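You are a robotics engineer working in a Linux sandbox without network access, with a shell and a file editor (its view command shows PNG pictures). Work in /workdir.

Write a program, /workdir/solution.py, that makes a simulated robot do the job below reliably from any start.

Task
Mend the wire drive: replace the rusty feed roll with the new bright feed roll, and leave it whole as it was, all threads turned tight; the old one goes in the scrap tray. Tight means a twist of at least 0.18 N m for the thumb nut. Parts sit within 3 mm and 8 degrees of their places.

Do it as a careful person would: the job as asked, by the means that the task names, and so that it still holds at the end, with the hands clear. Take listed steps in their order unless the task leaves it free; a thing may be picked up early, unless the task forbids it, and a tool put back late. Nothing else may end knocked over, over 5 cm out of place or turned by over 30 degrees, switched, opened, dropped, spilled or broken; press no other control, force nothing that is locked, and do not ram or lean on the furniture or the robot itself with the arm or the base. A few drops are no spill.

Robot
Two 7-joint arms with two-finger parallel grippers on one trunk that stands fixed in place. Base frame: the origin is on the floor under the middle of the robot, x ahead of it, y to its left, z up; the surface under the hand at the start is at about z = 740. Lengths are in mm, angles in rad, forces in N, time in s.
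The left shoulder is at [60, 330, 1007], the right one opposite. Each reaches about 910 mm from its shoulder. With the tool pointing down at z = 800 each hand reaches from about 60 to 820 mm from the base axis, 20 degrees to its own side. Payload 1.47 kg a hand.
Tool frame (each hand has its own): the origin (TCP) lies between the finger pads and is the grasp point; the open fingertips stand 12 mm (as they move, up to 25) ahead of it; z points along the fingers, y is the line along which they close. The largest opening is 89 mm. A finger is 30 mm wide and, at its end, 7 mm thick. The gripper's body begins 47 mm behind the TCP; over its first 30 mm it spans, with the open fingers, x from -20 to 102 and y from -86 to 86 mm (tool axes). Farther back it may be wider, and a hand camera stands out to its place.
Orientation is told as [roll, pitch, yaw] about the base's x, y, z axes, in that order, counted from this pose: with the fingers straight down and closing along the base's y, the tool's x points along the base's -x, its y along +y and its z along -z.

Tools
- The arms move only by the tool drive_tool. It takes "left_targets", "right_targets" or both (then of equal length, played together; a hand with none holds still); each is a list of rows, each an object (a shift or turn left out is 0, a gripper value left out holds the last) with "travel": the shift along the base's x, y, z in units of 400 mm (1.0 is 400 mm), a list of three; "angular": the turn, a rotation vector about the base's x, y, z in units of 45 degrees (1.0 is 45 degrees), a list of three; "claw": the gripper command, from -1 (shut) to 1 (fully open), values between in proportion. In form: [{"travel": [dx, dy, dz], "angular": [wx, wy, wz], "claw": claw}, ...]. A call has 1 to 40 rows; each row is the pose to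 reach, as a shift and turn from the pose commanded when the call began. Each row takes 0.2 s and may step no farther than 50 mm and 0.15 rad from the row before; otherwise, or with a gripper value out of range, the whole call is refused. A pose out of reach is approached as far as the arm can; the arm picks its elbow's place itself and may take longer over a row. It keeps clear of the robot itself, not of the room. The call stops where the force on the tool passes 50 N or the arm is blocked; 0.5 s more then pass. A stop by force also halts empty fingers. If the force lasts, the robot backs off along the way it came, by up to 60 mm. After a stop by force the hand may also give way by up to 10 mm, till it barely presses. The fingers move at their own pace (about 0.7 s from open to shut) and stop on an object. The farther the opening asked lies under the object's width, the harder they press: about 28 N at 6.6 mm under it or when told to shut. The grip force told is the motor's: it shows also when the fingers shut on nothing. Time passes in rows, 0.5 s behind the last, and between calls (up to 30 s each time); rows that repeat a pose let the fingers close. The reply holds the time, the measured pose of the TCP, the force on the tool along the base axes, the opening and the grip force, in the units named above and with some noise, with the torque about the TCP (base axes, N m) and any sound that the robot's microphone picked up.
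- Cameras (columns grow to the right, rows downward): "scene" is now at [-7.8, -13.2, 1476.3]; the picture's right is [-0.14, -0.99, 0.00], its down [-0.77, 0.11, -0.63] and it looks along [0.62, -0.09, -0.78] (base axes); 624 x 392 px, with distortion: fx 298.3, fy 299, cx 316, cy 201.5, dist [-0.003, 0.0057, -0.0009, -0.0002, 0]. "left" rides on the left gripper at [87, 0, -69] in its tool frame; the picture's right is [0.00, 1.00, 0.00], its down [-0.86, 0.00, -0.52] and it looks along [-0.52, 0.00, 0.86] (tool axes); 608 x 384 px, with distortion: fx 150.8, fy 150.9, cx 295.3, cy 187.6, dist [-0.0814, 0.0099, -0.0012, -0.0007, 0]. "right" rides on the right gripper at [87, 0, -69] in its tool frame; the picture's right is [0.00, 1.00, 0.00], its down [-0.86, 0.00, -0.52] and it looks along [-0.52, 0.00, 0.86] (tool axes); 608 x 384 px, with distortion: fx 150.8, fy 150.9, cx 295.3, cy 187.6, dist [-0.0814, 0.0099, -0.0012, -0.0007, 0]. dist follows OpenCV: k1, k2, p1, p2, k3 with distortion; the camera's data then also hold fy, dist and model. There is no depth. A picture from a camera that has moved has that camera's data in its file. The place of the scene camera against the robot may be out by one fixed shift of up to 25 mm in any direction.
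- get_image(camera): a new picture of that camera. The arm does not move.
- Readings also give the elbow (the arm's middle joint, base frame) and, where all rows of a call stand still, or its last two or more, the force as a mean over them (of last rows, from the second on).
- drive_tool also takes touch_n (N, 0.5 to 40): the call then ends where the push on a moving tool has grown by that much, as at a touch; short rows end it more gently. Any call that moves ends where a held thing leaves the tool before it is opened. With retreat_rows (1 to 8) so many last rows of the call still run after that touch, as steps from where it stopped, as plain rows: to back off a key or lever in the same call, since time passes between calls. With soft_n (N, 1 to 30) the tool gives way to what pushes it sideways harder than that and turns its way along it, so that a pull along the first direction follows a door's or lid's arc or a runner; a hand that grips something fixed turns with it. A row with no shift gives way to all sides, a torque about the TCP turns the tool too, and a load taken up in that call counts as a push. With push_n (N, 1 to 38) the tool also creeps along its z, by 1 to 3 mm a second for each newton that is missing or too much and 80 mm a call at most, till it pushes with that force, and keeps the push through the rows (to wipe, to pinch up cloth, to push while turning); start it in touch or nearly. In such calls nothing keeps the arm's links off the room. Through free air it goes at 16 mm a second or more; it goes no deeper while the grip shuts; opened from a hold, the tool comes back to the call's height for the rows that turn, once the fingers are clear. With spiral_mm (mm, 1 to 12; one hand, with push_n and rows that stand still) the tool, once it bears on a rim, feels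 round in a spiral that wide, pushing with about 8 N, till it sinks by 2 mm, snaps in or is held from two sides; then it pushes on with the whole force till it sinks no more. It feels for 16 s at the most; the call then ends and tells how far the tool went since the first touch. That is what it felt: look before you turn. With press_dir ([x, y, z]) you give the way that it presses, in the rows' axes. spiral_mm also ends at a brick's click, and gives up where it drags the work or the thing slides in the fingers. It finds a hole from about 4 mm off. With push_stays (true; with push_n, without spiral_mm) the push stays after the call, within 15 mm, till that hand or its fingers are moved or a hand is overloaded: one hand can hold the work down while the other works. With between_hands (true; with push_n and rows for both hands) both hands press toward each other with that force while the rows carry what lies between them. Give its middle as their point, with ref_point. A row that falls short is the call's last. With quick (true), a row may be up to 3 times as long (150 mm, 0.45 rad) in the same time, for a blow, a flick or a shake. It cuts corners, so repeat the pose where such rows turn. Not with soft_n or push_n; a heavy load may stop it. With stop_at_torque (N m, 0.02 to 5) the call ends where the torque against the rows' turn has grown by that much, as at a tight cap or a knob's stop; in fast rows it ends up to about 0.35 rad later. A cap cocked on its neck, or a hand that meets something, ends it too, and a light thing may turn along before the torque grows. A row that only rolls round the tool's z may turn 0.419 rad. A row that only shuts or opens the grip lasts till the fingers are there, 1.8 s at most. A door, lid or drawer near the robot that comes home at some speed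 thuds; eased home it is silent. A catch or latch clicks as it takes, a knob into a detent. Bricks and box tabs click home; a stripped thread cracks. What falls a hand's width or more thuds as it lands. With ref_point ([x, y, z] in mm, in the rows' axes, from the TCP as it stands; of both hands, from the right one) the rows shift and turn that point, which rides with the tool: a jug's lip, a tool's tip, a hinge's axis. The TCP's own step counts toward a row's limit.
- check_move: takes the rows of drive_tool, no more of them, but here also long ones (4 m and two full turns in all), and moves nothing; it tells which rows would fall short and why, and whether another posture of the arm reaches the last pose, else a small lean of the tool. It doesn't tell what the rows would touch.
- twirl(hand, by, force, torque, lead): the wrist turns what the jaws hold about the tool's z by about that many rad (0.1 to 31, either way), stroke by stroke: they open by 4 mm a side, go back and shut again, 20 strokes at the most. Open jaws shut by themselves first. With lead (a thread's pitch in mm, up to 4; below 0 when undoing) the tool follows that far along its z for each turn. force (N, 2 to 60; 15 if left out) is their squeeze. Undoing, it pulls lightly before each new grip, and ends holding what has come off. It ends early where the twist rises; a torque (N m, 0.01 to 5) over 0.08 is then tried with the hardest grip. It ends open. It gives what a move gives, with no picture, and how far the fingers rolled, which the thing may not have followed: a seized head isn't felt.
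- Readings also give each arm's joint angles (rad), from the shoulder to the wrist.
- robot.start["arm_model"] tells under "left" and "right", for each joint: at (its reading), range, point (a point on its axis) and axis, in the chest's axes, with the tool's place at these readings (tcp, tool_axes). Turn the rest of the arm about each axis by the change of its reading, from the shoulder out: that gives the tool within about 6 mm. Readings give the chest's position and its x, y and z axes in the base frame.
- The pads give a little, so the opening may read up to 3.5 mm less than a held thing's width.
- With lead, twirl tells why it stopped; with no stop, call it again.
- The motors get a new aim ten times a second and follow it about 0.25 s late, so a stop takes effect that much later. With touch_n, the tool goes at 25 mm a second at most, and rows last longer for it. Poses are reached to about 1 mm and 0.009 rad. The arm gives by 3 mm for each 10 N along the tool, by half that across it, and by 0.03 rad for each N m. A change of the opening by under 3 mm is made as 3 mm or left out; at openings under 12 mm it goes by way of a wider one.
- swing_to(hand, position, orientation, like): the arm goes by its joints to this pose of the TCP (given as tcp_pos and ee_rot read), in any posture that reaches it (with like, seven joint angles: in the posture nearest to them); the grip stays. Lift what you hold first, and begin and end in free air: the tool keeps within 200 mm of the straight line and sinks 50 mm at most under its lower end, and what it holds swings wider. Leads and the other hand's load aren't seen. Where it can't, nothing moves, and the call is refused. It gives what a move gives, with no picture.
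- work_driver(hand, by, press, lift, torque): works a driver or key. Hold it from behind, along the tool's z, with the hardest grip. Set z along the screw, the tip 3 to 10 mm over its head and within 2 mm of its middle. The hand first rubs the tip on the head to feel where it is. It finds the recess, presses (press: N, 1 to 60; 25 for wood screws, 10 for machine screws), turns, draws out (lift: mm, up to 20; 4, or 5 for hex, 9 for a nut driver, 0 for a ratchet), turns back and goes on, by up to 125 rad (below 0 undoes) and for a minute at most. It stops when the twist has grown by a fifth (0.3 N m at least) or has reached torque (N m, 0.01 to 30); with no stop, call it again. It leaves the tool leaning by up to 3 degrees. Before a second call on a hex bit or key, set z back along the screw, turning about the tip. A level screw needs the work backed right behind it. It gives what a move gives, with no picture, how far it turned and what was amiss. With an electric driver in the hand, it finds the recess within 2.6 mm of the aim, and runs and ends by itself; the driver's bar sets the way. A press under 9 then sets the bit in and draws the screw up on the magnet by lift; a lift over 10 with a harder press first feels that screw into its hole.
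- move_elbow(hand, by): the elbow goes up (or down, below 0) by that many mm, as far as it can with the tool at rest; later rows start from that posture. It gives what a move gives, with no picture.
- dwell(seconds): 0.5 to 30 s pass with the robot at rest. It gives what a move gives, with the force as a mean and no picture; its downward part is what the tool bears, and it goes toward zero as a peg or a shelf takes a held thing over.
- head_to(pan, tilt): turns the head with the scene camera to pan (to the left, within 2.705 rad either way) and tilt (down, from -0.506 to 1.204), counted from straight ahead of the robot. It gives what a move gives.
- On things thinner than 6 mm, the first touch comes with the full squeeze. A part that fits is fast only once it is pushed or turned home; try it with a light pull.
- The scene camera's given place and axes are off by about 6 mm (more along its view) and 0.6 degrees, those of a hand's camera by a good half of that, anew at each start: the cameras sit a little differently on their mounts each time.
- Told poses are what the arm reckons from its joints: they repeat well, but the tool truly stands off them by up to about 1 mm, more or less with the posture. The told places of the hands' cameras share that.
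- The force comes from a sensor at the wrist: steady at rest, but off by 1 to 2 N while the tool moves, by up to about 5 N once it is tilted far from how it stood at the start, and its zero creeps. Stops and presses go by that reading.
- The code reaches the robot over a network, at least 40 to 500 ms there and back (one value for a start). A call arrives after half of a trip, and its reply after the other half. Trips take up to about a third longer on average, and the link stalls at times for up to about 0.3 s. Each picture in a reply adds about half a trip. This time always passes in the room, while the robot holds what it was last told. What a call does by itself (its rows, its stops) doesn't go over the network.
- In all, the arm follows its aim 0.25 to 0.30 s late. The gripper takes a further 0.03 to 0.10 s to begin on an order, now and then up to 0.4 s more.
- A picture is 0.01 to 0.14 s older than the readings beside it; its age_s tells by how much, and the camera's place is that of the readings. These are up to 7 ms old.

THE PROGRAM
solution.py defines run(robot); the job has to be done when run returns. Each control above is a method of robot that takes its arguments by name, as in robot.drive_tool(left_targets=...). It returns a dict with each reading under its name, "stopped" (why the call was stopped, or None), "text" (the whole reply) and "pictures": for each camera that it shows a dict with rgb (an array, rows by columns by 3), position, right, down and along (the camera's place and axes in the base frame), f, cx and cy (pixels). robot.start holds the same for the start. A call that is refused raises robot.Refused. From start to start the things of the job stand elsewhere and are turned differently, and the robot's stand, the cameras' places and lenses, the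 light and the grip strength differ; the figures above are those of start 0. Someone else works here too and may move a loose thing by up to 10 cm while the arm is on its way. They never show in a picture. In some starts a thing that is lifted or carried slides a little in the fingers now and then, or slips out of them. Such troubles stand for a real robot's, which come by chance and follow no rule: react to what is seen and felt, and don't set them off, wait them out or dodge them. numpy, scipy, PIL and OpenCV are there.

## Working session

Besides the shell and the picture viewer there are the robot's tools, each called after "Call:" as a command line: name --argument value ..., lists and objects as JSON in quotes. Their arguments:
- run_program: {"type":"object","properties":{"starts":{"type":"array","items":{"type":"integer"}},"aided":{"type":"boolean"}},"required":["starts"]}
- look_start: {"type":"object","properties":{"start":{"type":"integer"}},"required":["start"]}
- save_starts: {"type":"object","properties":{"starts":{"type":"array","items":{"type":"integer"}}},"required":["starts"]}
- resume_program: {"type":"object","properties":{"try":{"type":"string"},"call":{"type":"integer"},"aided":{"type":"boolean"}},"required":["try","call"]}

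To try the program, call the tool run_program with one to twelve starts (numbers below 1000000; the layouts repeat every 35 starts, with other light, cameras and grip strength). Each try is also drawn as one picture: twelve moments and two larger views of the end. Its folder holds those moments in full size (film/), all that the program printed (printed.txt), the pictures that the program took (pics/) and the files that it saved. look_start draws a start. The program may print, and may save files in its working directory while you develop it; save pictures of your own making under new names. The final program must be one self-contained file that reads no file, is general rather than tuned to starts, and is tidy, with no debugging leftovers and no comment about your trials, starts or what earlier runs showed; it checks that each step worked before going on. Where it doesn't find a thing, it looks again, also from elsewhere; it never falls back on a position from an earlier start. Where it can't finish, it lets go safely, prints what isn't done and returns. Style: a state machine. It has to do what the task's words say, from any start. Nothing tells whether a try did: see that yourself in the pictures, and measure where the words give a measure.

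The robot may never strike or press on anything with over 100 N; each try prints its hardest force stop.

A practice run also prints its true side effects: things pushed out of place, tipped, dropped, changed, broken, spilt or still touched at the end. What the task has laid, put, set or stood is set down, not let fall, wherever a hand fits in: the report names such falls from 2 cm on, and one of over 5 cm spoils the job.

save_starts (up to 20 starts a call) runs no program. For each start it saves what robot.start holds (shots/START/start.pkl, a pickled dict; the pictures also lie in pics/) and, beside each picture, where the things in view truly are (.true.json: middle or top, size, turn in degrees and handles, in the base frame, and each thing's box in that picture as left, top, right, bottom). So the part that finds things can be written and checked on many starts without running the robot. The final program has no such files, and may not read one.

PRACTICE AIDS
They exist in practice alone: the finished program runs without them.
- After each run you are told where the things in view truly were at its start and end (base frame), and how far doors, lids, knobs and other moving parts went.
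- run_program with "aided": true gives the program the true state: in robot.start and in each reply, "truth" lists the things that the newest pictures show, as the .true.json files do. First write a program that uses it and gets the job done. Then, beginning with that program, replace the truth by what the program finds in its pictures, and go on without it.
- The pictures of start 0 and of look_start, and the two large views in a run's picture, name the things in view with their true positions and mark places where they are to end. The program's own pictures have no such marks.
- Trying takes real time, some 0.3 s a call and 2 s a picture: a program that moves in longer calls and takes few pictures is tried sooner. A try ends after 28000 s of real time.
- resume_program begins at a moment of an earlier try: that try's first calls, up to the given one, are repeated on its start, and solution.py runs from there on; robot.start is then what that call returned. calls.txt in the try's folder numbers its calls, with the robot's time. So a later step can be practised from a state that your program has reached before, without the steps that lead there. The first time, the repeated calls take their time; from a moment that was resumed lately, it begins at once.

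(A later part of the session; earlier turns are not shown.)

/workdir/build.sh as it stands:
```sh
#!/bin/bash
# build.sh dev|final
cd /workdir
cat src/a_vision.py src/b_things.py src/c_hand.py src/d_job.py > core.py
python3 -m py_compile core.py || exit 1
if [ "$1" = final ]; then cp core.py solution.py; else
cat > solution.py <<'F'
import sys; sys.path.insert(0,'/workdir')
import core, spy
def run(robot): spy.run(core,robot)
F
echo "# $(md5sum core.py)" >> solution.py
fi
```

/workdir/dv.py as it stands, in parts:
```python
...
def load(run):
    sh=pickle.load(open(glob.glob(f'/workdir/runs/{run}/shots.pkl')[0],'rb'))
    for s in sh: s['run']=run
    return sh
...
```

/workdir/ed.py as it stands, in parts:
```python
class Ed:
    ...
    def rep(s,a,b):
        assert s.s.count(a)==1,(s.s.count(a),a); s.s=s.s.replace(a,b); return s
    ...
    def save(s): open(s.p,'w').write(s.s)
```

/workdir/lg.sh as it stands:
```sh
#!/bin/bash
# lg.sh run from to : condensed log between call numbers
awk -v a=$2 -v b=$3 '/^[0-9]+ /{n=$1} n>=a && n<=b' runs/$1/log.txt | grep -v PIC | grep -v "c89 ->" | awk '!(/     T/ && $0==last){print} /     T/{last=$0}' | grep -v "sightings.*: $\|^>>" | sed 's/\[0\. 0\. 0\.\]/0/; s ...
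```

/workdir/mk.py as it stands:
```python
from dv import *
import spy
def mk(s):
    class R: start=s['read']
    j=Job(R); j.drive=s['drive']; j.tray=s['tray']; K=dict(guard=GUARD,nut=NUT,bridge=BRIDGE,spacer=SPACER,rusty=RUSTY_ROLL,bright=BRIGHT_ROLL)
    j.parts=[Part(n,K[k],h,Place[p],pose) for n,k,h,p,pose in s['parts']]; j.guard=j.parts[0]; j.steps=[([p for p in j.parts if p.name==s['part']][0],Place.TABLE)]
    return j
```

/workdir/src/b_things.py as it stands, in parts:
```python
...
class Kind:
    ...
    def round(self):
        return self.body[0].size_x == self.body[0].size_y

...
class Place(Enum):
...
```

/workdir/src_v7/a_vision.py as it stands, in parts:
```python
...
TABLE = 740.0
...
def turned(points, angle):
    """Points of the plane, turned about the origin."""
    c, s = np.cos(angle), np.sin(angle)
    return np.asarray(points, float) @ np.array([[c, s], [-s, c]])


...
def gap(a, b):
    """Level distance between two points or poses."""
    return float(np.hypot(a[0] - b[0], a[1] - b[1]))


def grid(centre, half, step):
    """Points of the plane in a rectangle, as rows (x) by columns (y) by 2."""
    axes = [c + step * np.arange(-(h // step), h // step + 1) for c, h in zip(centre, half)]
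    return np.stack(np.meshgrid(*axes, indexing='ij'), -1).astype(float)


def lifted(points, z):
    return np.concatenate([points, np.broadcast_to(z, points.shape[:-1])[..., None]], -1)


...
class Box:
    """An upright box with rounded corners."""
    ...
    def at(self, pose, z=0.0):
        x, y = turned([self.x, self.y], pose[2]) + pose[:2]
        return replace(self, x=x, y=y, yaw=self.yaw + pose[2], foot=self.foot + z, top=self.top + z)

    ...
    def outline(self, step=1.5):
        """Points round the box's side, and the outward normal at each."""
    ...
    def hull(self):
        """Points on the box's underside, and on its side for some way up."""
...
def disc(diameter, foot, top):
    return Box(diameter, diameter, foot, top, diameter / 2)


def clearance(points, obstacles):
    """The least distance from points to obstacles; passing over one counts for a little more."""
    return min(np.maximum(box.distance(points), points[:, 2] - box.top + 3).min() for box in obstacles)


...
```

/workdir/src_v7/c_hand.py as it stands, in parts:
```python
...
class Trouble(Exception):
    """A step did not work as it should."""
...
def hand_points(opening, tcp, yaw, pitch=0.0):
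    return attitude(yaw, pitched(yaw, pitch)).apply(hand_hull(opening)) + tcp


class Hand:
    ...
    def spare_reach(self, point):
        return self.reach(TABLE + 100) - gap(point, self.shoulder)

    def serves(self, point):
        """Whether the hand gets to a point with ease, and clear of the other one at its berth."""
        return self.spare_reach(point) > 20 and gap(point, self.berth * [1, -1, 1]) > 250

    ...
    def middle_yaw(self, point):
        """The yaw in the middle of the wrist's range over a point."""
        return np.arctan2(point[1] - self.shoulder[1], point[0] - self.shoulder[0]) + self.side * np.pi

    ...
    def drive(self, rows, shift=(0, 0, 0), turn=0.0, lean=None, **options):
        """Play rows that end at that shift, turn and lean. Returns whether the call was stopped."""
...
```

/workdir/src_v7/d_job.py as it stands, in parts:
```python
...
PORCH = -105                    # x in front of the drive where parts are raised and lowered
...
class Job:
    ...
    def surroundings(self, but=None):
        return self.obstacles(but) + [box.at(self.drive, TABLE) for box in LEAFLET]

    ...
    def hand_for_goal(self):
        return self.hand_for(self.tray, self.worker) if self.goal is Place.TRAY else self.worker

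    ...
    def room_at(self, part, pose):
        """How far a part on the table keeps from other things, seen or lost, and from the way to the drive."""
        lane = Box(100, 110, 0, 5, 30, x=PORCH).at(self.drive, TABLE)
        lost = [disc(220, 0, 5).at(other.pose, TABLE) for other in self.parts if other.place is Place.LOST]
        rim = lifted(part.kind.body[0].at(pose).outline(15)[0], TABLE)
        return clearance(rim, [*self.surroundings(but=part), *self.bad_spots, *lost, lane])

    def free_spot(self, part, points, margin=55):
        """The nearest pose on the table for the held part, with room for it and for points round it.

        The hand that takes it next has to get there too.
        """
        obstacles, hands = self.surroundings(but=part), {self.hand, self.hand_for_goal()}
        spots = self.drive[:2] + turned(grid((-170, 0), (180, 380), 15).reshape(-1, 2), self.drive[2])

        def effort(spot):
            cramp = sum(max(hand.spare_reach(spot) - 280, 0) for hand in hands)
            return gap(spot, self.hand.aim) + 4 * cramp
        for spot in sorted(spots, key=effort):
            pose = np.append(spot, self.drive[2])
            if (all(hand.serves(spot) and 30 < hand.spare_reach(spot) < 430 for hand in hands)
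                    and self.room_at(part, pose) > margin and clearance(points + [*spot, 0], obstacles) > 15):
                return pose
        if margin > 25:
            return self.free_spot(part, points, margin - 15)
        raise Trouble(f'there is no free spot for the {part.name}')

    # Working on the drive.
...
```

Call:
run_program --starts '[2029,2007,2028,2031]' --aided true

```text
start 2029: the program ran to its end; ended at 425 s after 175 calls; force stops 0; side effects: none; picture: runs/045_start2029/film.png
truly, at the start (base frame, mm): bright feed roll middle [618.0, 33.0, 817.0], turned -90.0 degrees; bright feed roll middle [628.0, 186.0, 747.0], turned 98.0 degrees; axle bridge middle [618.0, 0.0, 841.0], turned -90.0 degrees; thumb nut middle [618.0, 33.0, 853.0], turned -90.0 degrees; thumb nut middle [618.0, -33.0, 853.0], turned -90.0 degrees; finger guard middle [610.0, 0.0, 865.0], turned -90.0 degrees; rusty feed roll middle [618.0, -33.0, 817.0], turned -90.0 degrees; scrap top [588.0, -260.0, 744.0], turned -90.0 degrees
truly, at the end (base frame, mm): bright feed roll middle [618.0, 33.0, 817.0], turned -90.0 degrees; brass spacer middle [618.0, 33.0, 830.0], turned -90.0 degrees; bright feed roll middle [628.0, 186.0, 747.0], turned 98.0 degrees; brass spacer middle [614.0, 271.0, 746.0], turned -90.0 degrees; axle bridge middle [539.0, 226.0, 744.0], turned -90.0 degrees; thumb nut middle [492.0, 120.0, 747.0], turned -169.0 degrees; thumb nut middle [493.0, -119.0, 747.0], turned 175.0 degrees; finger guard middle [373.0, -1.0, 765.0], turned -90.0 degrees; rusty feed roll middle [230.0, -95.0, 747.0], turned -90.0 degrees; scrap top [588.0, -260.0, 744.0], turned -90.0 degrees; scrap tray middle [588.0, -260.0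, 755.0], turned -90.0 degrees
gauge left 0.9 mount [-0.74  2.09  2.79]
STAGE rusty roll 163
!! 168 set_down there is no free spot for the rusty roll
!! 169 set_down there is no free spot for the rusty roll
!! 169 set_down there is no free spot for the rusty roll
!! 169 set_down there is no free spot for the rusty roll
!! 169 set_down there is no free spot for the rusty roll
!! 169 set_down there is no free spot for the rusty roll
!! 169 set_down there is no free spot for the rusty roll
!! 169 set_down there is no free spot for the rusty roll
!! 169 set_down there is no free spot for the rusty roll
!! 169 set_down there is no free spot for the rusty roll
!! 169 set_down there is no free spot for the rusty roll
!! 169 set_down there is no free spot for the rusty roll
!! 169 set_down there is no free spot for the rusty roll
left: 7

start 2007: the program ran to its end; ended at 516 s after 255 calls; force stops 0; side effects: none; picture: runs/045_start2007/film.png
truly, at the start (base frame, mm): bright feed roll middle [618.0, 233.0, 817.0], turned -90.0 degrees; bright feed roll middle [417.0, 251.0, 747.0], turned -2.0 degrees; axle bridge middle [618.0, 200.0, 841.0], turned -90.0 degrees; thumb nut middle [618.0, 233.0, 853.0], turned -90.0 degrees; thumb nut middle [618.0, 167.0, 853.0], turned -90.0 degrees; finger guard middle [610.0, 200.0, 865.0], turned -90.0 degrees; rusty feed roll middle [618.0, 167.0, 817.0], turned -90.0 degrees; scrap top [588.0, -60.0, 744.0], turned -90.0 degrees; scrap tray middle [588.0, -60.0, 755.0], turned -90.0 degrees
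truly, at the end (base frame, mm): bright feed roll middle [618.0, 233.0, 817.0], turned -90.0 degrees; brass spacer middle [618.0, 233.0, 830.0], turned -90.0 degrees; bright feed roll middle [618.0, 167.0, 817.0], turned -155.0 degrees; brass spacer middle [357.0, 6.0, 746.0], turned -90.0 degrees; axle bridge middle [629.0, 455.0, 744.0], turned -90.0 degrees; thumb nut middle [492.0, 320.0, 747.0], turned -117.0 degrees; thumb nut middle [553.0, 395.0, 747.0], turned -118.0 degrees; finger guard middle [464.0, -11.0, 765.0], turned -90.0 degrees; rusty feed roll middle [588.0, -58.0, 751.0], turned -80.0 degrees; scrap top [588.0, -60.0, 744.0], turned -90.0 degrees
gauge left -0.4 mount [-2.76  2.72 -5.93]
STAGE rusty roll 153
!! 158 rescue the fingers shut to 0.0 mm on the rusty roll
  seen 176 1.24 r0 [-91, 282] y-0 z0.2 TABLE
STAGE new roll 188
  seen 218 0.91 r1 [-141, 220] y-96 z0.0 ASTRAY
  seen 245 1.53 r0 [-132, 227] y-62 z-0.2 TABLE
left: 0

start 2028: the program ran to its end; ended at 643 s after 319 calls; force stops 0; side effects: none; picture: runs/045_start2028/film.png
truly, at the start (base frame, mm): bright feed roll middle [618.0, -17.0, 817.0], turned -90.0 degrees; bright feed roll middle [445.0, -163.0, 747.0], turned 11.0 degrees; axle bridge middle [618.0, -50.0, 841.0], turned -90.0 degrees; thumb nut middle [618.0, -17.0, 853.0], turned -90.0 degrees; thumb nut middle [618.0, -83.0, 853.0], turned -90.0 degrees; finger guard middle [610.0, -50.0, 865.0], turned -90.0 degrees; rusty feed roll middle [618.0, -83.0, 817.0], turned -90.0 degrees; scrap top [588.0, -310.0, 744.0], turned -90.0 degrees; scrap tray middle [588.0, -310.0, 755.0], turned -90.0 degrees
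truly, at the end (base frame, mm): bright feed roll middle [618.0, -17.0, 817.0], turned -90.0 degrees; brass spacer middle [618.0, -17.0, 830.0], turned -90.0 degrees; bright feed roll middle [618.0, -83.0, 817.0], turned -133.0 degrees; brass spacer middle [492.0, -410.0, 746.0], turned -90.0 degrees; axle bridge middle [477.0, -274.0, 744.0], turned -90.0 degrees; thumb nut middle [493.0, 71.0, 747.0], turned -118.0 degrees; thumb nut middle [539.0, 146.0, 747.0], turned -170.0 degrees; finger guard middle [372.0, -4.0, 765.0], turned -90.0 degrees; rusty feed roll middle [588.0, -310.0, 751.0], turned 64.0 degrees; scrap top [588.0, -310.0, 744.0], turned -90.0 degrees; scrap tray middle [588.0, -310.0, 755.0], turned -90.0 degrees
gauge right 0.6 mount [ 2.16  1.08 -3.19]
STAGE rusty roll 157
  seen 185 0.85 r1 [-308, -107] y-216 z0.0 ASTRAY
  seen 212 1.24 r0 [-266, -134] y-251 z0.3 TABLE
STAGE new roll 224
  seen 278 0.84 r1 [-242, -99] y-239 z0.0 ASTRAY
  seen 305 1.62 r0 [-235, -101] y-256 z-0.2 TABLE
left: 0

start 2031: the program ran to its end; ended at 398 s after 175 calls; force stops 0; side effects: none; picture: runs/045_start2031/film.png
truly, at the start (base frame, mm): bright feed roll middle [668.0, 133.0, 817.0], turned -90.0 degrees; bright feed roll middle [485.0, 234.0, 747.0], turned 111.0 degrees; axle bridge middle [668.0, 100.0, 841.0], turned -90.0 degrees; thumb nut middle [668.0, 133.0, 853.0], turned -90.0 degrees; thumb nut middle [668.0, 67.0, 853.0], turned -90.0 degrees; finger guard middle [660.0, 100.0, 865.0], turned -90.0 degrees; rusty feed roll middle [668.0, 67.0, 817.0], turned -90.0 degrees; scrap top [638.0, -160.0, 744.0], turned -90.0 degrees; scrap tray middle [638.0, -160.0, 755.0], turned -90.0 degrees
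truly, at the end (base frame, mm): bright feed roll middle [668.0, 133.0, 817.0], turned -90.0 degrees; brass spacer middle [668.0, 133.0, 830.0], turned -90.0 degrees; bright feed roll middle [485.0, 234.0, 747.0], turned 111.0 degrees; brass spacer middle [529.0, -96.0, 746.0], turned -90.0 degrees; axle bridge middle [677.0, 370.0, 744.0], turned -90.0 degrees; thumb nut middle [603.0, 296.0, 747.0], turned -169.0 degrees; thumb nut middle [544.0, -20.0, 747.0], turned -170.0 degrees; finger guard middle [422.0, 69.0, 765.0], turned -90.0 degrees; rusty feed roll middle [526.0, 274.0, 747.0], turned -90.0 degrees; scrap top [638.0, -160.0, 744.0], turned -90.0 degrees
gauge left 0.6 mount [ 0.8  -0.74 -2.05]
STAGE rusty roll 163
!! 168 set_down there is no free spot for the rusty roll
!! 169 set_down there is no free spot for the rusty roll
!! 169 set_down there is no free spot for the rusty roll
!! 169 set_down there is no free spot for the rusty roll
!! 169 set_down there is no free spot for the rusty roll
!! 169 set_down there is no free spot for the rusty roll
!! 169 set_down there is no free spot for the rusty roll
!! 169 set_down there is no free spot for the rusty roll
!! 169 set_down there is no free spot for the rusty roll
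!! 169 set_down there is no free spot for the rusty roll
!! 169 set_down there is no free spot for the rusty roll
!! 169 set_down there is no free spot for the rusty roll
!! 169 set_down there is no free spot for the rusty roll
left: 7
```

```bash
cd /workdir && cat > t40.py <<'F'
from mk import *
from multiprocessing import Pool
def states():
    out={}
    for p in sorted(glob.glob('/workdir/runs/03[0-8]*/shots.pkl')):
        run=p.split('/')[-2]
        for s in load(run):
            if s['state']=='scrap': out[int(run.split('start')[1])%35]={k:v for k,v in s.items() if k!='png'}; break
    return out
def count(j,part,hands,pts,margin=25):
    obs=j.surroundings(but=part); n=0
    for spot in j.drive[:2]+turned(grid((-170,0),(180,380),15).reshape(-1,2),j.drive[2])[::3]:
        if all(h.serves(spot) and 30<h.spare_reach(spot)<430 for h in hands) and j.room_at(part,np.append(spot,0))>margin and clearance(pts+[*spot,0],obs)>15: n+=1
    return n
def one(a):
    k,s=a; j=mk(s); w=max(j.hands,key=lambda h:h.spare_reach(j.drive)); o=[h for h in j.hands if h is not w][0]
    rusty=j.part; res=[]
    z=TABLE+rusty.kind.hang
    res.append(count(j,rusty,j.hands,np.vstack([hand_points(48,[0,0,z],y) for y in (QUARTER,-QUARTER)])))
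    for part in (rusty,j.guard):
        for h in (w,o):
            r=[]
            for sgn in (-1,1):
                yaw=h.middle_yaw(j.drive[:2]-[120,0])+sgn*1.3*h.side
                pts=np.vstack([hand_points(60,[0,0,TABLE+FINGER],yaw,1.05 if part is rusty else 0.82),disc(part.kind.length+30,TABLE,TABLE+1).hull()])
                r.append(count(j,part,[h],pts))
            res.append(r)
    return k,j.drive[:2].round(-1).tolist(),w.name,res
if __name__=='__main__':
    for r in Pool(2).map(one,sorted(states().items())): print(*r)
F
timeout 570 python3 t40.py
```

```text
0 [620.0, 50.0] left [3, [56, 45], [56, 44], [60, 60], [60, 60]]
1 [670.0, 100.0] left [3, [73, 60], [58, 47], [67, 67], [54, 54]]
2 [670.0, 50.0] left [3, [69, 59], [58, 48], [59, 59], [65, 65]]
3 [670.0, -50.0] right [5, [50, 49], [97, 71], [47, 47], [103, 103]]
4 [620.0, 0.0] left [4, [45, 37], [55, 49], [60, 60], [65, 65]]
5 [620.0, 100.0] left [3, [49, 35], [38, 36], [49, 49], [55, 55]]
6 [620.0, 50.0] left [3, [43, 29], [44, 40], [48, 48], [60, 60]]
7 [670.0, 50.0] left [5, [69, 52], [55, 56], [79, 79], [62, 62]]
8 [620.0, 100.0] left [3, [46, 39], [50, 35], [55, 55], [49, 49]]
9 [670.0, 50.0] left [5, [60, 41], [58, 57], [55, 55], [63, 63]]
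10 [670.0, -100.0] right [16, [69, 61], [60, 47], [85, 85], [53, 53]]
11 [620.0, 50.0] left [3, [69, 61], [28, 24], [53, 53], [57, 57]]
12 [620.0, 200.0] left [3, [86, 75], [36, 25], [69, 69], [45, 45]]
13 [620.0, 100.0] left [3, [50, 41], [38, 33], [56, 56], [47, 47]]
14 [670.0, -50.0] right [3, [54, 49], [88, 68], [68, 68], [74, 74]]
15 [620.0, -0.0] right [4, [50, 51], [38, 28], [68, 68], [52, 52]]
16 [670.0, -50.0] right [4, [29, 35], [104, 78], [37, 37], [100, 100]]
17 [620.0, 0.0] left [4, [65, 52], [32, 35], [53, 53], [57, 57]]
18 [670.0, 50.0] left [5, [50, 46], [63, 54], [81, 81], [63, 63]]
19 [620.0, -0.0] right [1, [34, 32], [57, 27], [20, 20], [14, 14]]
20 [620.0, 0.0] left [4, [43, 32], [52, 47], [55, 55], [64, 64]]
21 [620.0, 0.0] left [4, [48, 34], [45, 47], [50, 50], [65, 65]]
22 [620.0, 100.0] left [3, [78, 63], [35, 31], [74, 74], [45, 45]]
23 [620.0, 100.0] left [3, [49, 44], [38, 34], [64, 64], [55, 55]]
24 [670.0, 50.0] left [5, [81, 66], [59, 58], [91, 91], [66, 66]]
25 [670.0, 150.0] left [29, [65, 82], [74, 73], [62, 62], [35, 35]]
26 [620.0, 100.0] left [6, [81, 73], [18, 15], [48, 48], [51, 51]]
27 [670.0, -100.0] right [17, [68, 59], [62, 46], [83, 83], [53, 53]]
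28 [670.0, 50.0] left [5, [56, 40], [54, 57], [67, 67], [63, 63]]
29 [620.0, 0.0] left [1, [74, 44], [29, 26], [31, 31], [13, 13]]
30 [620.0, 50.0] left [3, [69, 45], [47, 35], [38, 38], [38, 38]]
31 [670.0, 50.0] left [5, [75, 57], [63, 61], [82, 82], [69, 69]]
32 [670.0, -50.0] right [0, [53, 39], [90, 63], [50, 50], [73, 73]]
33 [620.0, -50.0] right [4, [34, 35], [62, 39], [33, 33], [71, 71]]
34 [620.0, 0.0] left [4, [54, 38], [58, 51], [59, 59], [68, 68]]
```

```bash
cd /workdir && python3 - <<'F'
from ed import Ed
e=Ed('d_job.py')
e.rep('''        """How far a part on the table keeps from other things, seen or lost, and from the way to the drive."""
        lane = Box(100, 110, 0, 5, 30, x=PORCH).at(self.drive, TABLE)
        lost = [disc(220, 0, 5).at(other.pose, TABLE) for other in self.parts if other.place is Place.LOST]
        rim = lifted(part.kind.body[0].at(pose).outline(15)[0], TABLE)
        return clearance(rim, [*self.surroundings(but=part), *self.bad_spots, *lost, lane])

    def free_spot(self, part, points, margin=55):
        """The nearest pose on the table for the held part, with room for it and for points round it.

        The hand that takes it next has to get there too.
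        """
        obstacles, hands = self.surroundings(but=part), {self.hand, self.hand_for_goal()}
        spots = self.drive[:2] + turned(grid((-170, 0), (180, 380), 15).reshape(-1, 2), self.drive[2])

        def effort(spot):
            cramp = sum(max(hand.spare_reach(spot) - 280, 0) for hand in hands)
            return gap(spot, self.hand.aim) + 4 * cramp
        for spot in sorted(spots, key=effort):
            pose = np.append(spot, self.drive[2])
            if (all(hand.serves(spot) and 30 < hand.spare_reach(spot) < 430 for hand in hands)
                    and self.room_at(part, pose) > margin and clearance(points + [*spot, 0], obstacles) > 15):
                return pose
        if margin > 25:
            return self.free_spot(part, points, margin - 15)
        raise Trouble(f'there is no free spot for the {part.name}')
''','''        """How far a part on the table keeps from things, seen or lost, and, if it is to stay, from the porch."""
        boxes = self.surroundings(but=part) + self.bad_spots
        boxes += [disc(220, 0, 5).at(other.pose, TABLE) for other in self.parts if other.place is Place.LOST]
        if self.goal is Place.TABLE:
            boxes.append(Box(100, 110, 0, 5, 30, x=PORCH).at(self.drive, TABLE))
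        return clearance(lifted(part.kind.body[0].at(pose).outline(15)[0], TABLE), boxes)

    def free_spot(self, part, points):
        """The nearest pose on the table for the held part, with room for it and for points round it.

        The hand that takes it next has to get there too; a part held askew can do without that.
        """
        obstacles, both = self.surroundings(but=part), {self.hand, self.hand_for_goal()}
        spots = self.drive[:2] + turned(grid((-170, 0), (180, 380), 15).reshape(-1, 2), self.drive[2])

        def effort(spot):
            cramp = sum(max(hand.spare_reach(spot) - 280, 0) for hand in hands)
            return gap(spot, self.hand.aim) + 4 * cramp
        for hands, margin in product((both, {self.hand}) if self.hand.askew else (both,), (55, 40, 25)):
            for spot in sorted(spots, key=effort):
                pose = np.append(spot, self.drive[2])
                if (all(hand.serves(spot) and 30 < hand.spare_reach(spot) < 430 for hand in hands)
                        and self.room_at(part, pose) > margin and clearance(points + [*spot, 0], obstacles) > 15):
                    return pose
        raise Trouble(f'there is no free spot for the {part.name}')
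''').save()
F
./build.sh dev; sed -i 's/    rusty=j.part; res=\[\]/    rusty=j.part; res=[]; j.steps=[(rusty,Place.TRAY)]/; s/    for part in (rusty,j.guard):/    for part in ():/' t40.py; timeout 500 python3 t40.py | tr '\n' ';'
cat > solution.py <<'F'
import sys; sys.path.insert(0,'/workdir')
import edge
def run(robot): edge.run(robot)
# c
F
```

```text
0 [620.0, 50.0] left [6];1 [670.0, 100.0] left [6];2 [670.0, 50.0] left [6];3 [670.0, -50.0] right [6];4 [620.0, 0.0] left [7];5 [620.0, 100.0] left [5];6 [620.0, 50.0] left [6];7 [670.0, 50.0] left [8];8 [620.0, 100.0] left [5];9 [670.0, 50.0] left [8];10 [670.0, -100.0] right [19];11 [620.0, 50.0] left [5];12 [620.0, 200.0] left [3];13 [620.0, 100.0] left [5];14 [670.0, -50.0] right [6];15 [620.0, -0.0] right [7];16 [670.0, -50.0] right [8];17 [620.0, 0.0] left [6];18 [670.0, 50.0] left [9];19 [620.0, -0.0] right [4];20 [620.0, 0.0] left [7];21 [620.0, 0.0] left [7];22 [620.0, 100.0] left [3];23 [620.0, 100.0] left [5];24 [670.0, 50.0] left [7];25 [670.0, 150.0] left [30];26 [620.0, 100.0] left [6];27 [670.0, -100.0] right [20];28 [670.0, 50.0] left [8];29 [620.0, 0.0] left [5];30 [620.0, 50.0] left [14];31 [670.0, 50.0] left [8];32 [670.0, -50.0] right [2];33 [620.0, -50.0] right [6];34 [620.0, 0.0] left [7];
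```

Call:
run_program --starts '[2029,2031,2013,2010]' --aided true

```text
start 2029: the program ran to its end; ended at 578 s after 264 calls; force stops 0; side effects: none; picture: runs/046_start2029/film.png
truly, at the start (base frame, mm): bright feed roll middle [618.0, 33.0, 817.0], turned -90.0 degrees; bright feed roll middle [628.0, 186.0, 747.0], turned 98.0 degrees; axle bridge middle [618.0, 0.0, 841.0], turned -90.0 degrees; thumb nut middle [618.0, 33.0, 853.0], turned -90.0 degrees; thumb nut middle [618.0, -33.0, 853.0], turned -90.0 degrees; finger guard middle [610.0, 0.0, 865.0], turned -90.0 degrees; rusty feed roll middle [618.0, -33.0, 817.0], turned -90.0 degrees; scrap top [588.0, -260.0, 744.0], turned -90.0 degrees
truly, at the end (base frame, mm): bright feed roll middle [618.0, 33.0, 817.0], turned -90.0 degrees; brass spacer middle [618.0, 33.0, 830.0], turned -90.0 degrees; bright feed roll middle [618.0, -33.0, 817.0], turned 24.0 degrees; brass spacer middle [611.0, 270.0, 746.0], turned -90.0 degrees; axle bridge middle [537.0, 225.0, 744.0], turned -90.0 degrees; thumb nut middle [492.0, 119.0, 747.0], turned -170.0 degrees; thumb nut middle [494.0, -120.0, 747.0], turned -170.0 degrees; finger guard middle [373.0, -1.0, 765.0], turned -90.0 degrees; rusty feed roll middle [586.0, -261.0, 751.0], turned 4.0 degrees; scrap top [588.0, -260.0, 744.0], turned -90.0 degrees; scrap tray middle [588.0, -260.0, 755.0], turned -90.0 degrees
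gauge left 1.0 mount [-0.66  2.11  2.57]
STAGE rusty roll 163
!! 170 set_down the rusty roll has left the fingers
  seen 189 1.31 r0 [-322, 21] y-139 z0.1 TABLE
STAGE new roll 207
!! 210 rescue the fingers met something above the new roll
  seen 228 1.23 r0 [10, 186] y0 z-0.4 ASTRAY
  seen 254 1.48 r0 [-52, 345] y-89 z-0.2 TABLE
left: 0

start 2031: the program ran to its end; ended at 595 s after 294 calls; force stops 0; side effects: none; picture: runs/046_start2031/film.png
truly, at the start (base frame, mm): bright feed roll middle [668.0, 133.0, 817.0], turned -90.0 degrees; bright feed roll middle [485.0, 234.0, 747.0], turned 111.0 degrees; axle bridge middle [668.0, 100.0, 841.0], turned -90.0 degrees; thumb nut middle [668.0, 133.0, 853.0], turned -90.0 degrees; thumb nut middle [668.0, 67.0, 853.0], turned -90.0 degrees; finger guard middle [660.0, 100.0, 865.0], turned -90.0 degrees; rusty feed roll middle [668.0, 67.0, 817.0], turned -90.0 degrees; scrap top [638.0, -160.0, 744.0], turned -90.0 degrees; scrap tray middle [638.0, -160.0, 755.0], turned -90.0 degrees
truly, at the end (base frame, mm): bright feed roll middle [668.0, 133.0, 817.0], turned -90.0 degrees; brass spacer middle [668.0, 133.0, 830.0], turned -90.0 degrees; bright feed roll middle [668.0, 67.0, 817.0], turned -65.0 degrees; brass spacer middle [543.0, -95.0, 746.0], turned -90.0 degrees; axle bridge middle [678.0, 355.0, 744.0], turned -90.0 degrees; thumb nut middle [602.0, 295.0, 747.0], turned -170.0 degrees; thumb nut middle [543.0, -20.0, 747.0], turned -171.0 degrees; finger guard middle [423.0, 70.0, 765.0], turned -90.0 degrees; rusty feed roll middle [639.0, -161.0, 751.0], turned -166.0 degrees; scrap top [638.0, -160.0, 744.0], turned -90.0 degrees
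gauge left 0.6 mount [ 0.83 -0.66 -2.28]
STAGE rusty roll 163
!! 165 rescue the left arm was stopped: out of reach
  seen 185 0.95 r0 [-214, -195] y0 z0.2 ASTRAY
  seen 211 1.17 r0 [-215, -196] y-122 z0.2 TABLE
STAGE new roll 229
  seen 257 0.90 r1 [-147, 52] y-95 z0.0 ASTRAY
  seen 284 1.53 r0 [-142, 59] y-96 z-0.0 TABLE
left: 0

start 2013: the program ran to its end; ended at 717 s after 343 calls; force stops 0; side effects: none; picture: runs/046_start2013/film.png
truly, at the start (base frame, mm): bright feed roll middle [668.0, 83.0, 817.0], turned -90.0 degrees; bright feed roll middle [554.0, 239.0, 747.0], turned 36.0 degrees; axle bridge middle [668.0, 50.0, 841.0], turned -90.0 degrees; thumb nut middle [668.0, 83.0, 853.0], turned -90.0 degrees; thumb nut middle [668.0, 17.0, 853.0], turned -90.0 degrees; finger guard middle [660.0, 50.0, 865.0], turned -90.0 degrees; rusty feed roll middle [668.0, 17.0, 817.0], turned -90.0 degrees; scrap top [638.0, -210.0, 744.0], turned -90.0 degrees; scrap tray middle [638.0, -210.0, 755.0], turned -90.0 degrees
truly, at the end (base frame, mm): bright feed roll middle [668.0, 83.0, 817.0], turned -90.0 degrees; brass spacer middle [668.0, 83.0, 830.0], turned -90.0 degrees; bright feed roll middle [668.0, 17.0, 817.0], turned 12.0 degrees; brass spacer middle [514.0, -145.0, 746.0], turned -90.0 degrees; axle bridge middle [602.0, 365.0, 744.0], turned -89.0 degrees; thumb nut middle [666.0, 281.0, 747.0], turned 157.0 degrees; thumb nut middle [544.0, -70.0, 747.0], turned -119.0 degrees; finger guard middle [422.0, 50.0, 765.0], turned -90.0 degrees; rusty feed roll middle [635.0, -213.0, 751.0], turned 105.0 degrees; scrap top [638.0, -210.0, 744.0], turned -90.0 degrees
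gauge left 0.7 mount [-0.08  2.43 10.01]
!! 81 lay the left thumb nut has left the fingers
  seen 100 1.43 r0 [-2, 230] y293 z-0.7 TABLE
STAGE rusty roll 174
  seen 202 0.80 r1 [-174, 249] y-98 z0.0 ASTRAY
  seen 229 1.14 r0 [-168, 256] y-78 z0.1 TABLE
STAGE new roll 253
  seen 281 1.01 r1 [-126, 113] y-91 z0.0 ASTRAY
  seen 308 1.54 r0 [-142, 104] y-94 z-0.6 TABLE
!! 314 seat the new roll has left the fingers
  seen 333 1.49 r0 [-128, 52] y-63 z-0.3 TABLE
left: 0

start 2010: the program ran to its end; ended at 637 s after 324 calls; force stops 0; side effects: none; picture: runs/046_start2010/film.png
truly, at the start (base frame, mm): bright feed roll middle [618.0, 33.0, 817.0], turned -90.0 degrees; bright feed roll middle [606.0, 234.0, 747.0], turned -123.0 degrees; axle bridge middle [618.0, 0.0, 841.0], turned -90.0 degrees; thumb nut middle [618.0, 33.0, 853.0], turned -90.0 degrees; thumb nut middle [618.0, -33.0, 853.0], turned -90.0 degrees; finger guard middle [610.0, 0.0, 865.0], turned -90.0 degrees; rusty feed roll middle [618.0, -33.0, 817.0], turned -90.0 degrees; scrap top [588.0, -260.0, 744.0], turned -90.0 degrees
truly, at the end (base frame, mm): bright feed roll middle [618.0, 33.0, 817.0], turned -90.0 degrees; brass spacer middle [618.0, 33.0, 830.0], turned -90.0 degrees; bright feed roll middle [618.0, -33.0, 817.0], turned 168.0 degrees; brass spacer middle [613.0, 315.0, 746.0], turned -90.0 degrees; axle bridge middle [507.0, 240.0, 744.0], turned -90.0 degrees; thumb nut middle [492.0, 119.0, 747.0], turned -170.0 degrees; thumb nut middle [494.0, -120.0, 747.0], turned -170.0 degrees; finger guard middle [372.0, -1.0, 765.0], turned -90.0 degrees; rusty feed roll middle [588.0, -261.0, 751.0], turned -118.0 degrees; scrap top [588.0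, -260.0, 744.0], turned -90.0 degrees; scrap tray middle [588.0, -260.0, 755.0], turned -90.0 degrees
gauge left 0.7 mount [2.16 1.94 6.  ]
STAGE rusty roll 163
  seen 191 0.91 r1 [-143, 347] y-144 z0.0 ASTRAY
  seen 218 1.19 r0 [-121, 344] y-72 z0.1 TABLE
!! 232 pick the fingers met something above the rusty roll
  seen 251 1.27 r0 [-183, 67] y-72 z-0.0 TABLE
STAGE new roll 267
!! 270 rescue the fingers met something above the new roll
  seen 288 1.21 r0 [-13, 234] y0 z-0.3 ASTRAY
  seen 314 1.52 r0 [-5, 225] y-84 z-0.5 TABLE
left: 0
```

```bash
cd /workdir && W=170 ./lg.sh 046_start2010 219 233
```

```text
219 L t447 7r d[-0.2 -0.1 -7. ] a0.75 c58 -> [497.6, 345.2, 821.9] [0.0, 0.002, 1.571] F [-0.1, 0.1, 0.4] Tz 0.0 w 58.5 j7 -1.5 
 T [('bright', [618.0, 33.0, 817.0], -90.0, 0), ('bright', [606.0, 234.0, 747.0], -123.0, 0), ('rusty ', [498.0, 345.0, 747.0], 153.0, 0)]
 sightings 0s: 1.56 r0 [-121, 344] y-72 z0.0
 pose [497.64 344.67 -1.26]
221 L t448 2r d[ 0. 0. -36.] a0.00 -> [497.2, 344.8, 786.8] [0.0, 0.002, 1.571] F [-0.1, 0.2, 0.3] Tz 0.0 w 58.5 j7 -1.4 
222 L t450 5r d[ 0. 0. -19.] a0.00 touch_n=5 -> [497.8, 345.4, 767.1] [0.0, 0.002, 1.571] F [-0.1, 0.1, 0.4] Tz 0.0 w 58.5 j7 -1.4 
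223 L t451 1r d0 a0.00 c0 -> [497.9, 345.3, 767.3] [0.0, 0.002, 1.571] F [-0.3, 0.0, 0.3] Tz 0.0 w 36.7 j7 -1.4 
 offset [-0.73 0. -2.83]
## LAY rusty roll
224 L t455 16r d[ -19.5 -313.9 25. ] a0.00 -> [478.2, 31.1, 792.6] [0.0, 0.002, 1.571] F [-0.1, 0.0, -1.0] Tz 0.0 w 36.7 j7 -0.7 
225 L t457 9r d[ 0. 0. -33.] a0.00 touch_n=3 -> [478.0, 30.6, 767.1] [0.0, 0.002, 1.571] F [-0.2, 0.2, 0.5] Tz -0.01 w 36.7 j7 -0.6  9 (left hand): TOUCH
226 L t458 1r d0 a0.00 c48 -> [478.0, 30.6, 767.0] [0.0, 0.002, 1.571] F [-0.2, 0.1, 0.2] Tz -0.01 w 47.9 j7 -0.6 
## FIND rusty roll
227 L t461 12r d[-58.1 249.2 193.6] a-0.00 -> [420.4, 280.5, 960.4] [-0.002, 0.002, 1.571] F [-0.1, 0.1, 0.2] Tz 0.0 w 48.5 j7 -1.6 
228 L t462 swing_to -> [329.7, 319.7, 1080.7] [-0.007, -0.003, 1.569] F [0.1, 0.1, 0.1] Tz 0.0 w 48.5 j7 -1.6 
229 R t466 14r d[ 148. 349.9 -258. ] a0.00 c58 -> [477.8, 29.9, 822.0] [0.002, 0.0, -1.569] F [-0.5, 0.0, -0.6] Tz -0.01 w 58.0 j7 -0.7 
 T [('bright', [618.0, 33.0, 817.0], -90.0, 0), ('bright', [606.0, 234.0, 747.0], -123.0, 0), ('rusty ', [478.0, 30.0, 747.0], 153.0, 0)]
 sightings 0s: 1.29 r0 [-142, 36] y-72 z0.0
 pose [477.61 35.68 -1.26]
231 R t467 2r d[ -0.4 5.8 -36. ] a0.00 -> [477.1, 35.9, 785.5] [0.002, 0.0, -1.571] F [-0.2, -0.2, -0.3] Tz 0.0 w 58.0 j7 -0.7 
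232 R t469 5r d[ 0. 0. -19.] a0.00 touch_n=5 -> [477.3, 36.2, 774.6] [0.0, 0.0, -1.569] F [0.0, -0.2, 0.6] Tz 0.0 w 58.0 j7 -0.6  5 (right hand): TOUCH
!! TROUBLE the fingers met something above the rusty roll
## RECOVER rusty roll
233 R t472 15r d[ 0. -0. 60.] a0.00 touch_n=15 -> [478.0, 35.3, 834.9] [0.002, 0.002, -1.571] F [-0.5, -0.1, -0.6] Tz -0.01 w 58.0 j7 -0.7 
## SEARCH rusty roll
```

```bash
cd /workdir && cp -r src src_v8 && ./build.sh final && cp solution.py final_v8.py && awk 'length>120' solution.py | wc -l && diff final_v7.py solution.py | grep -c '^[<>]'
```

```text
0
32
```

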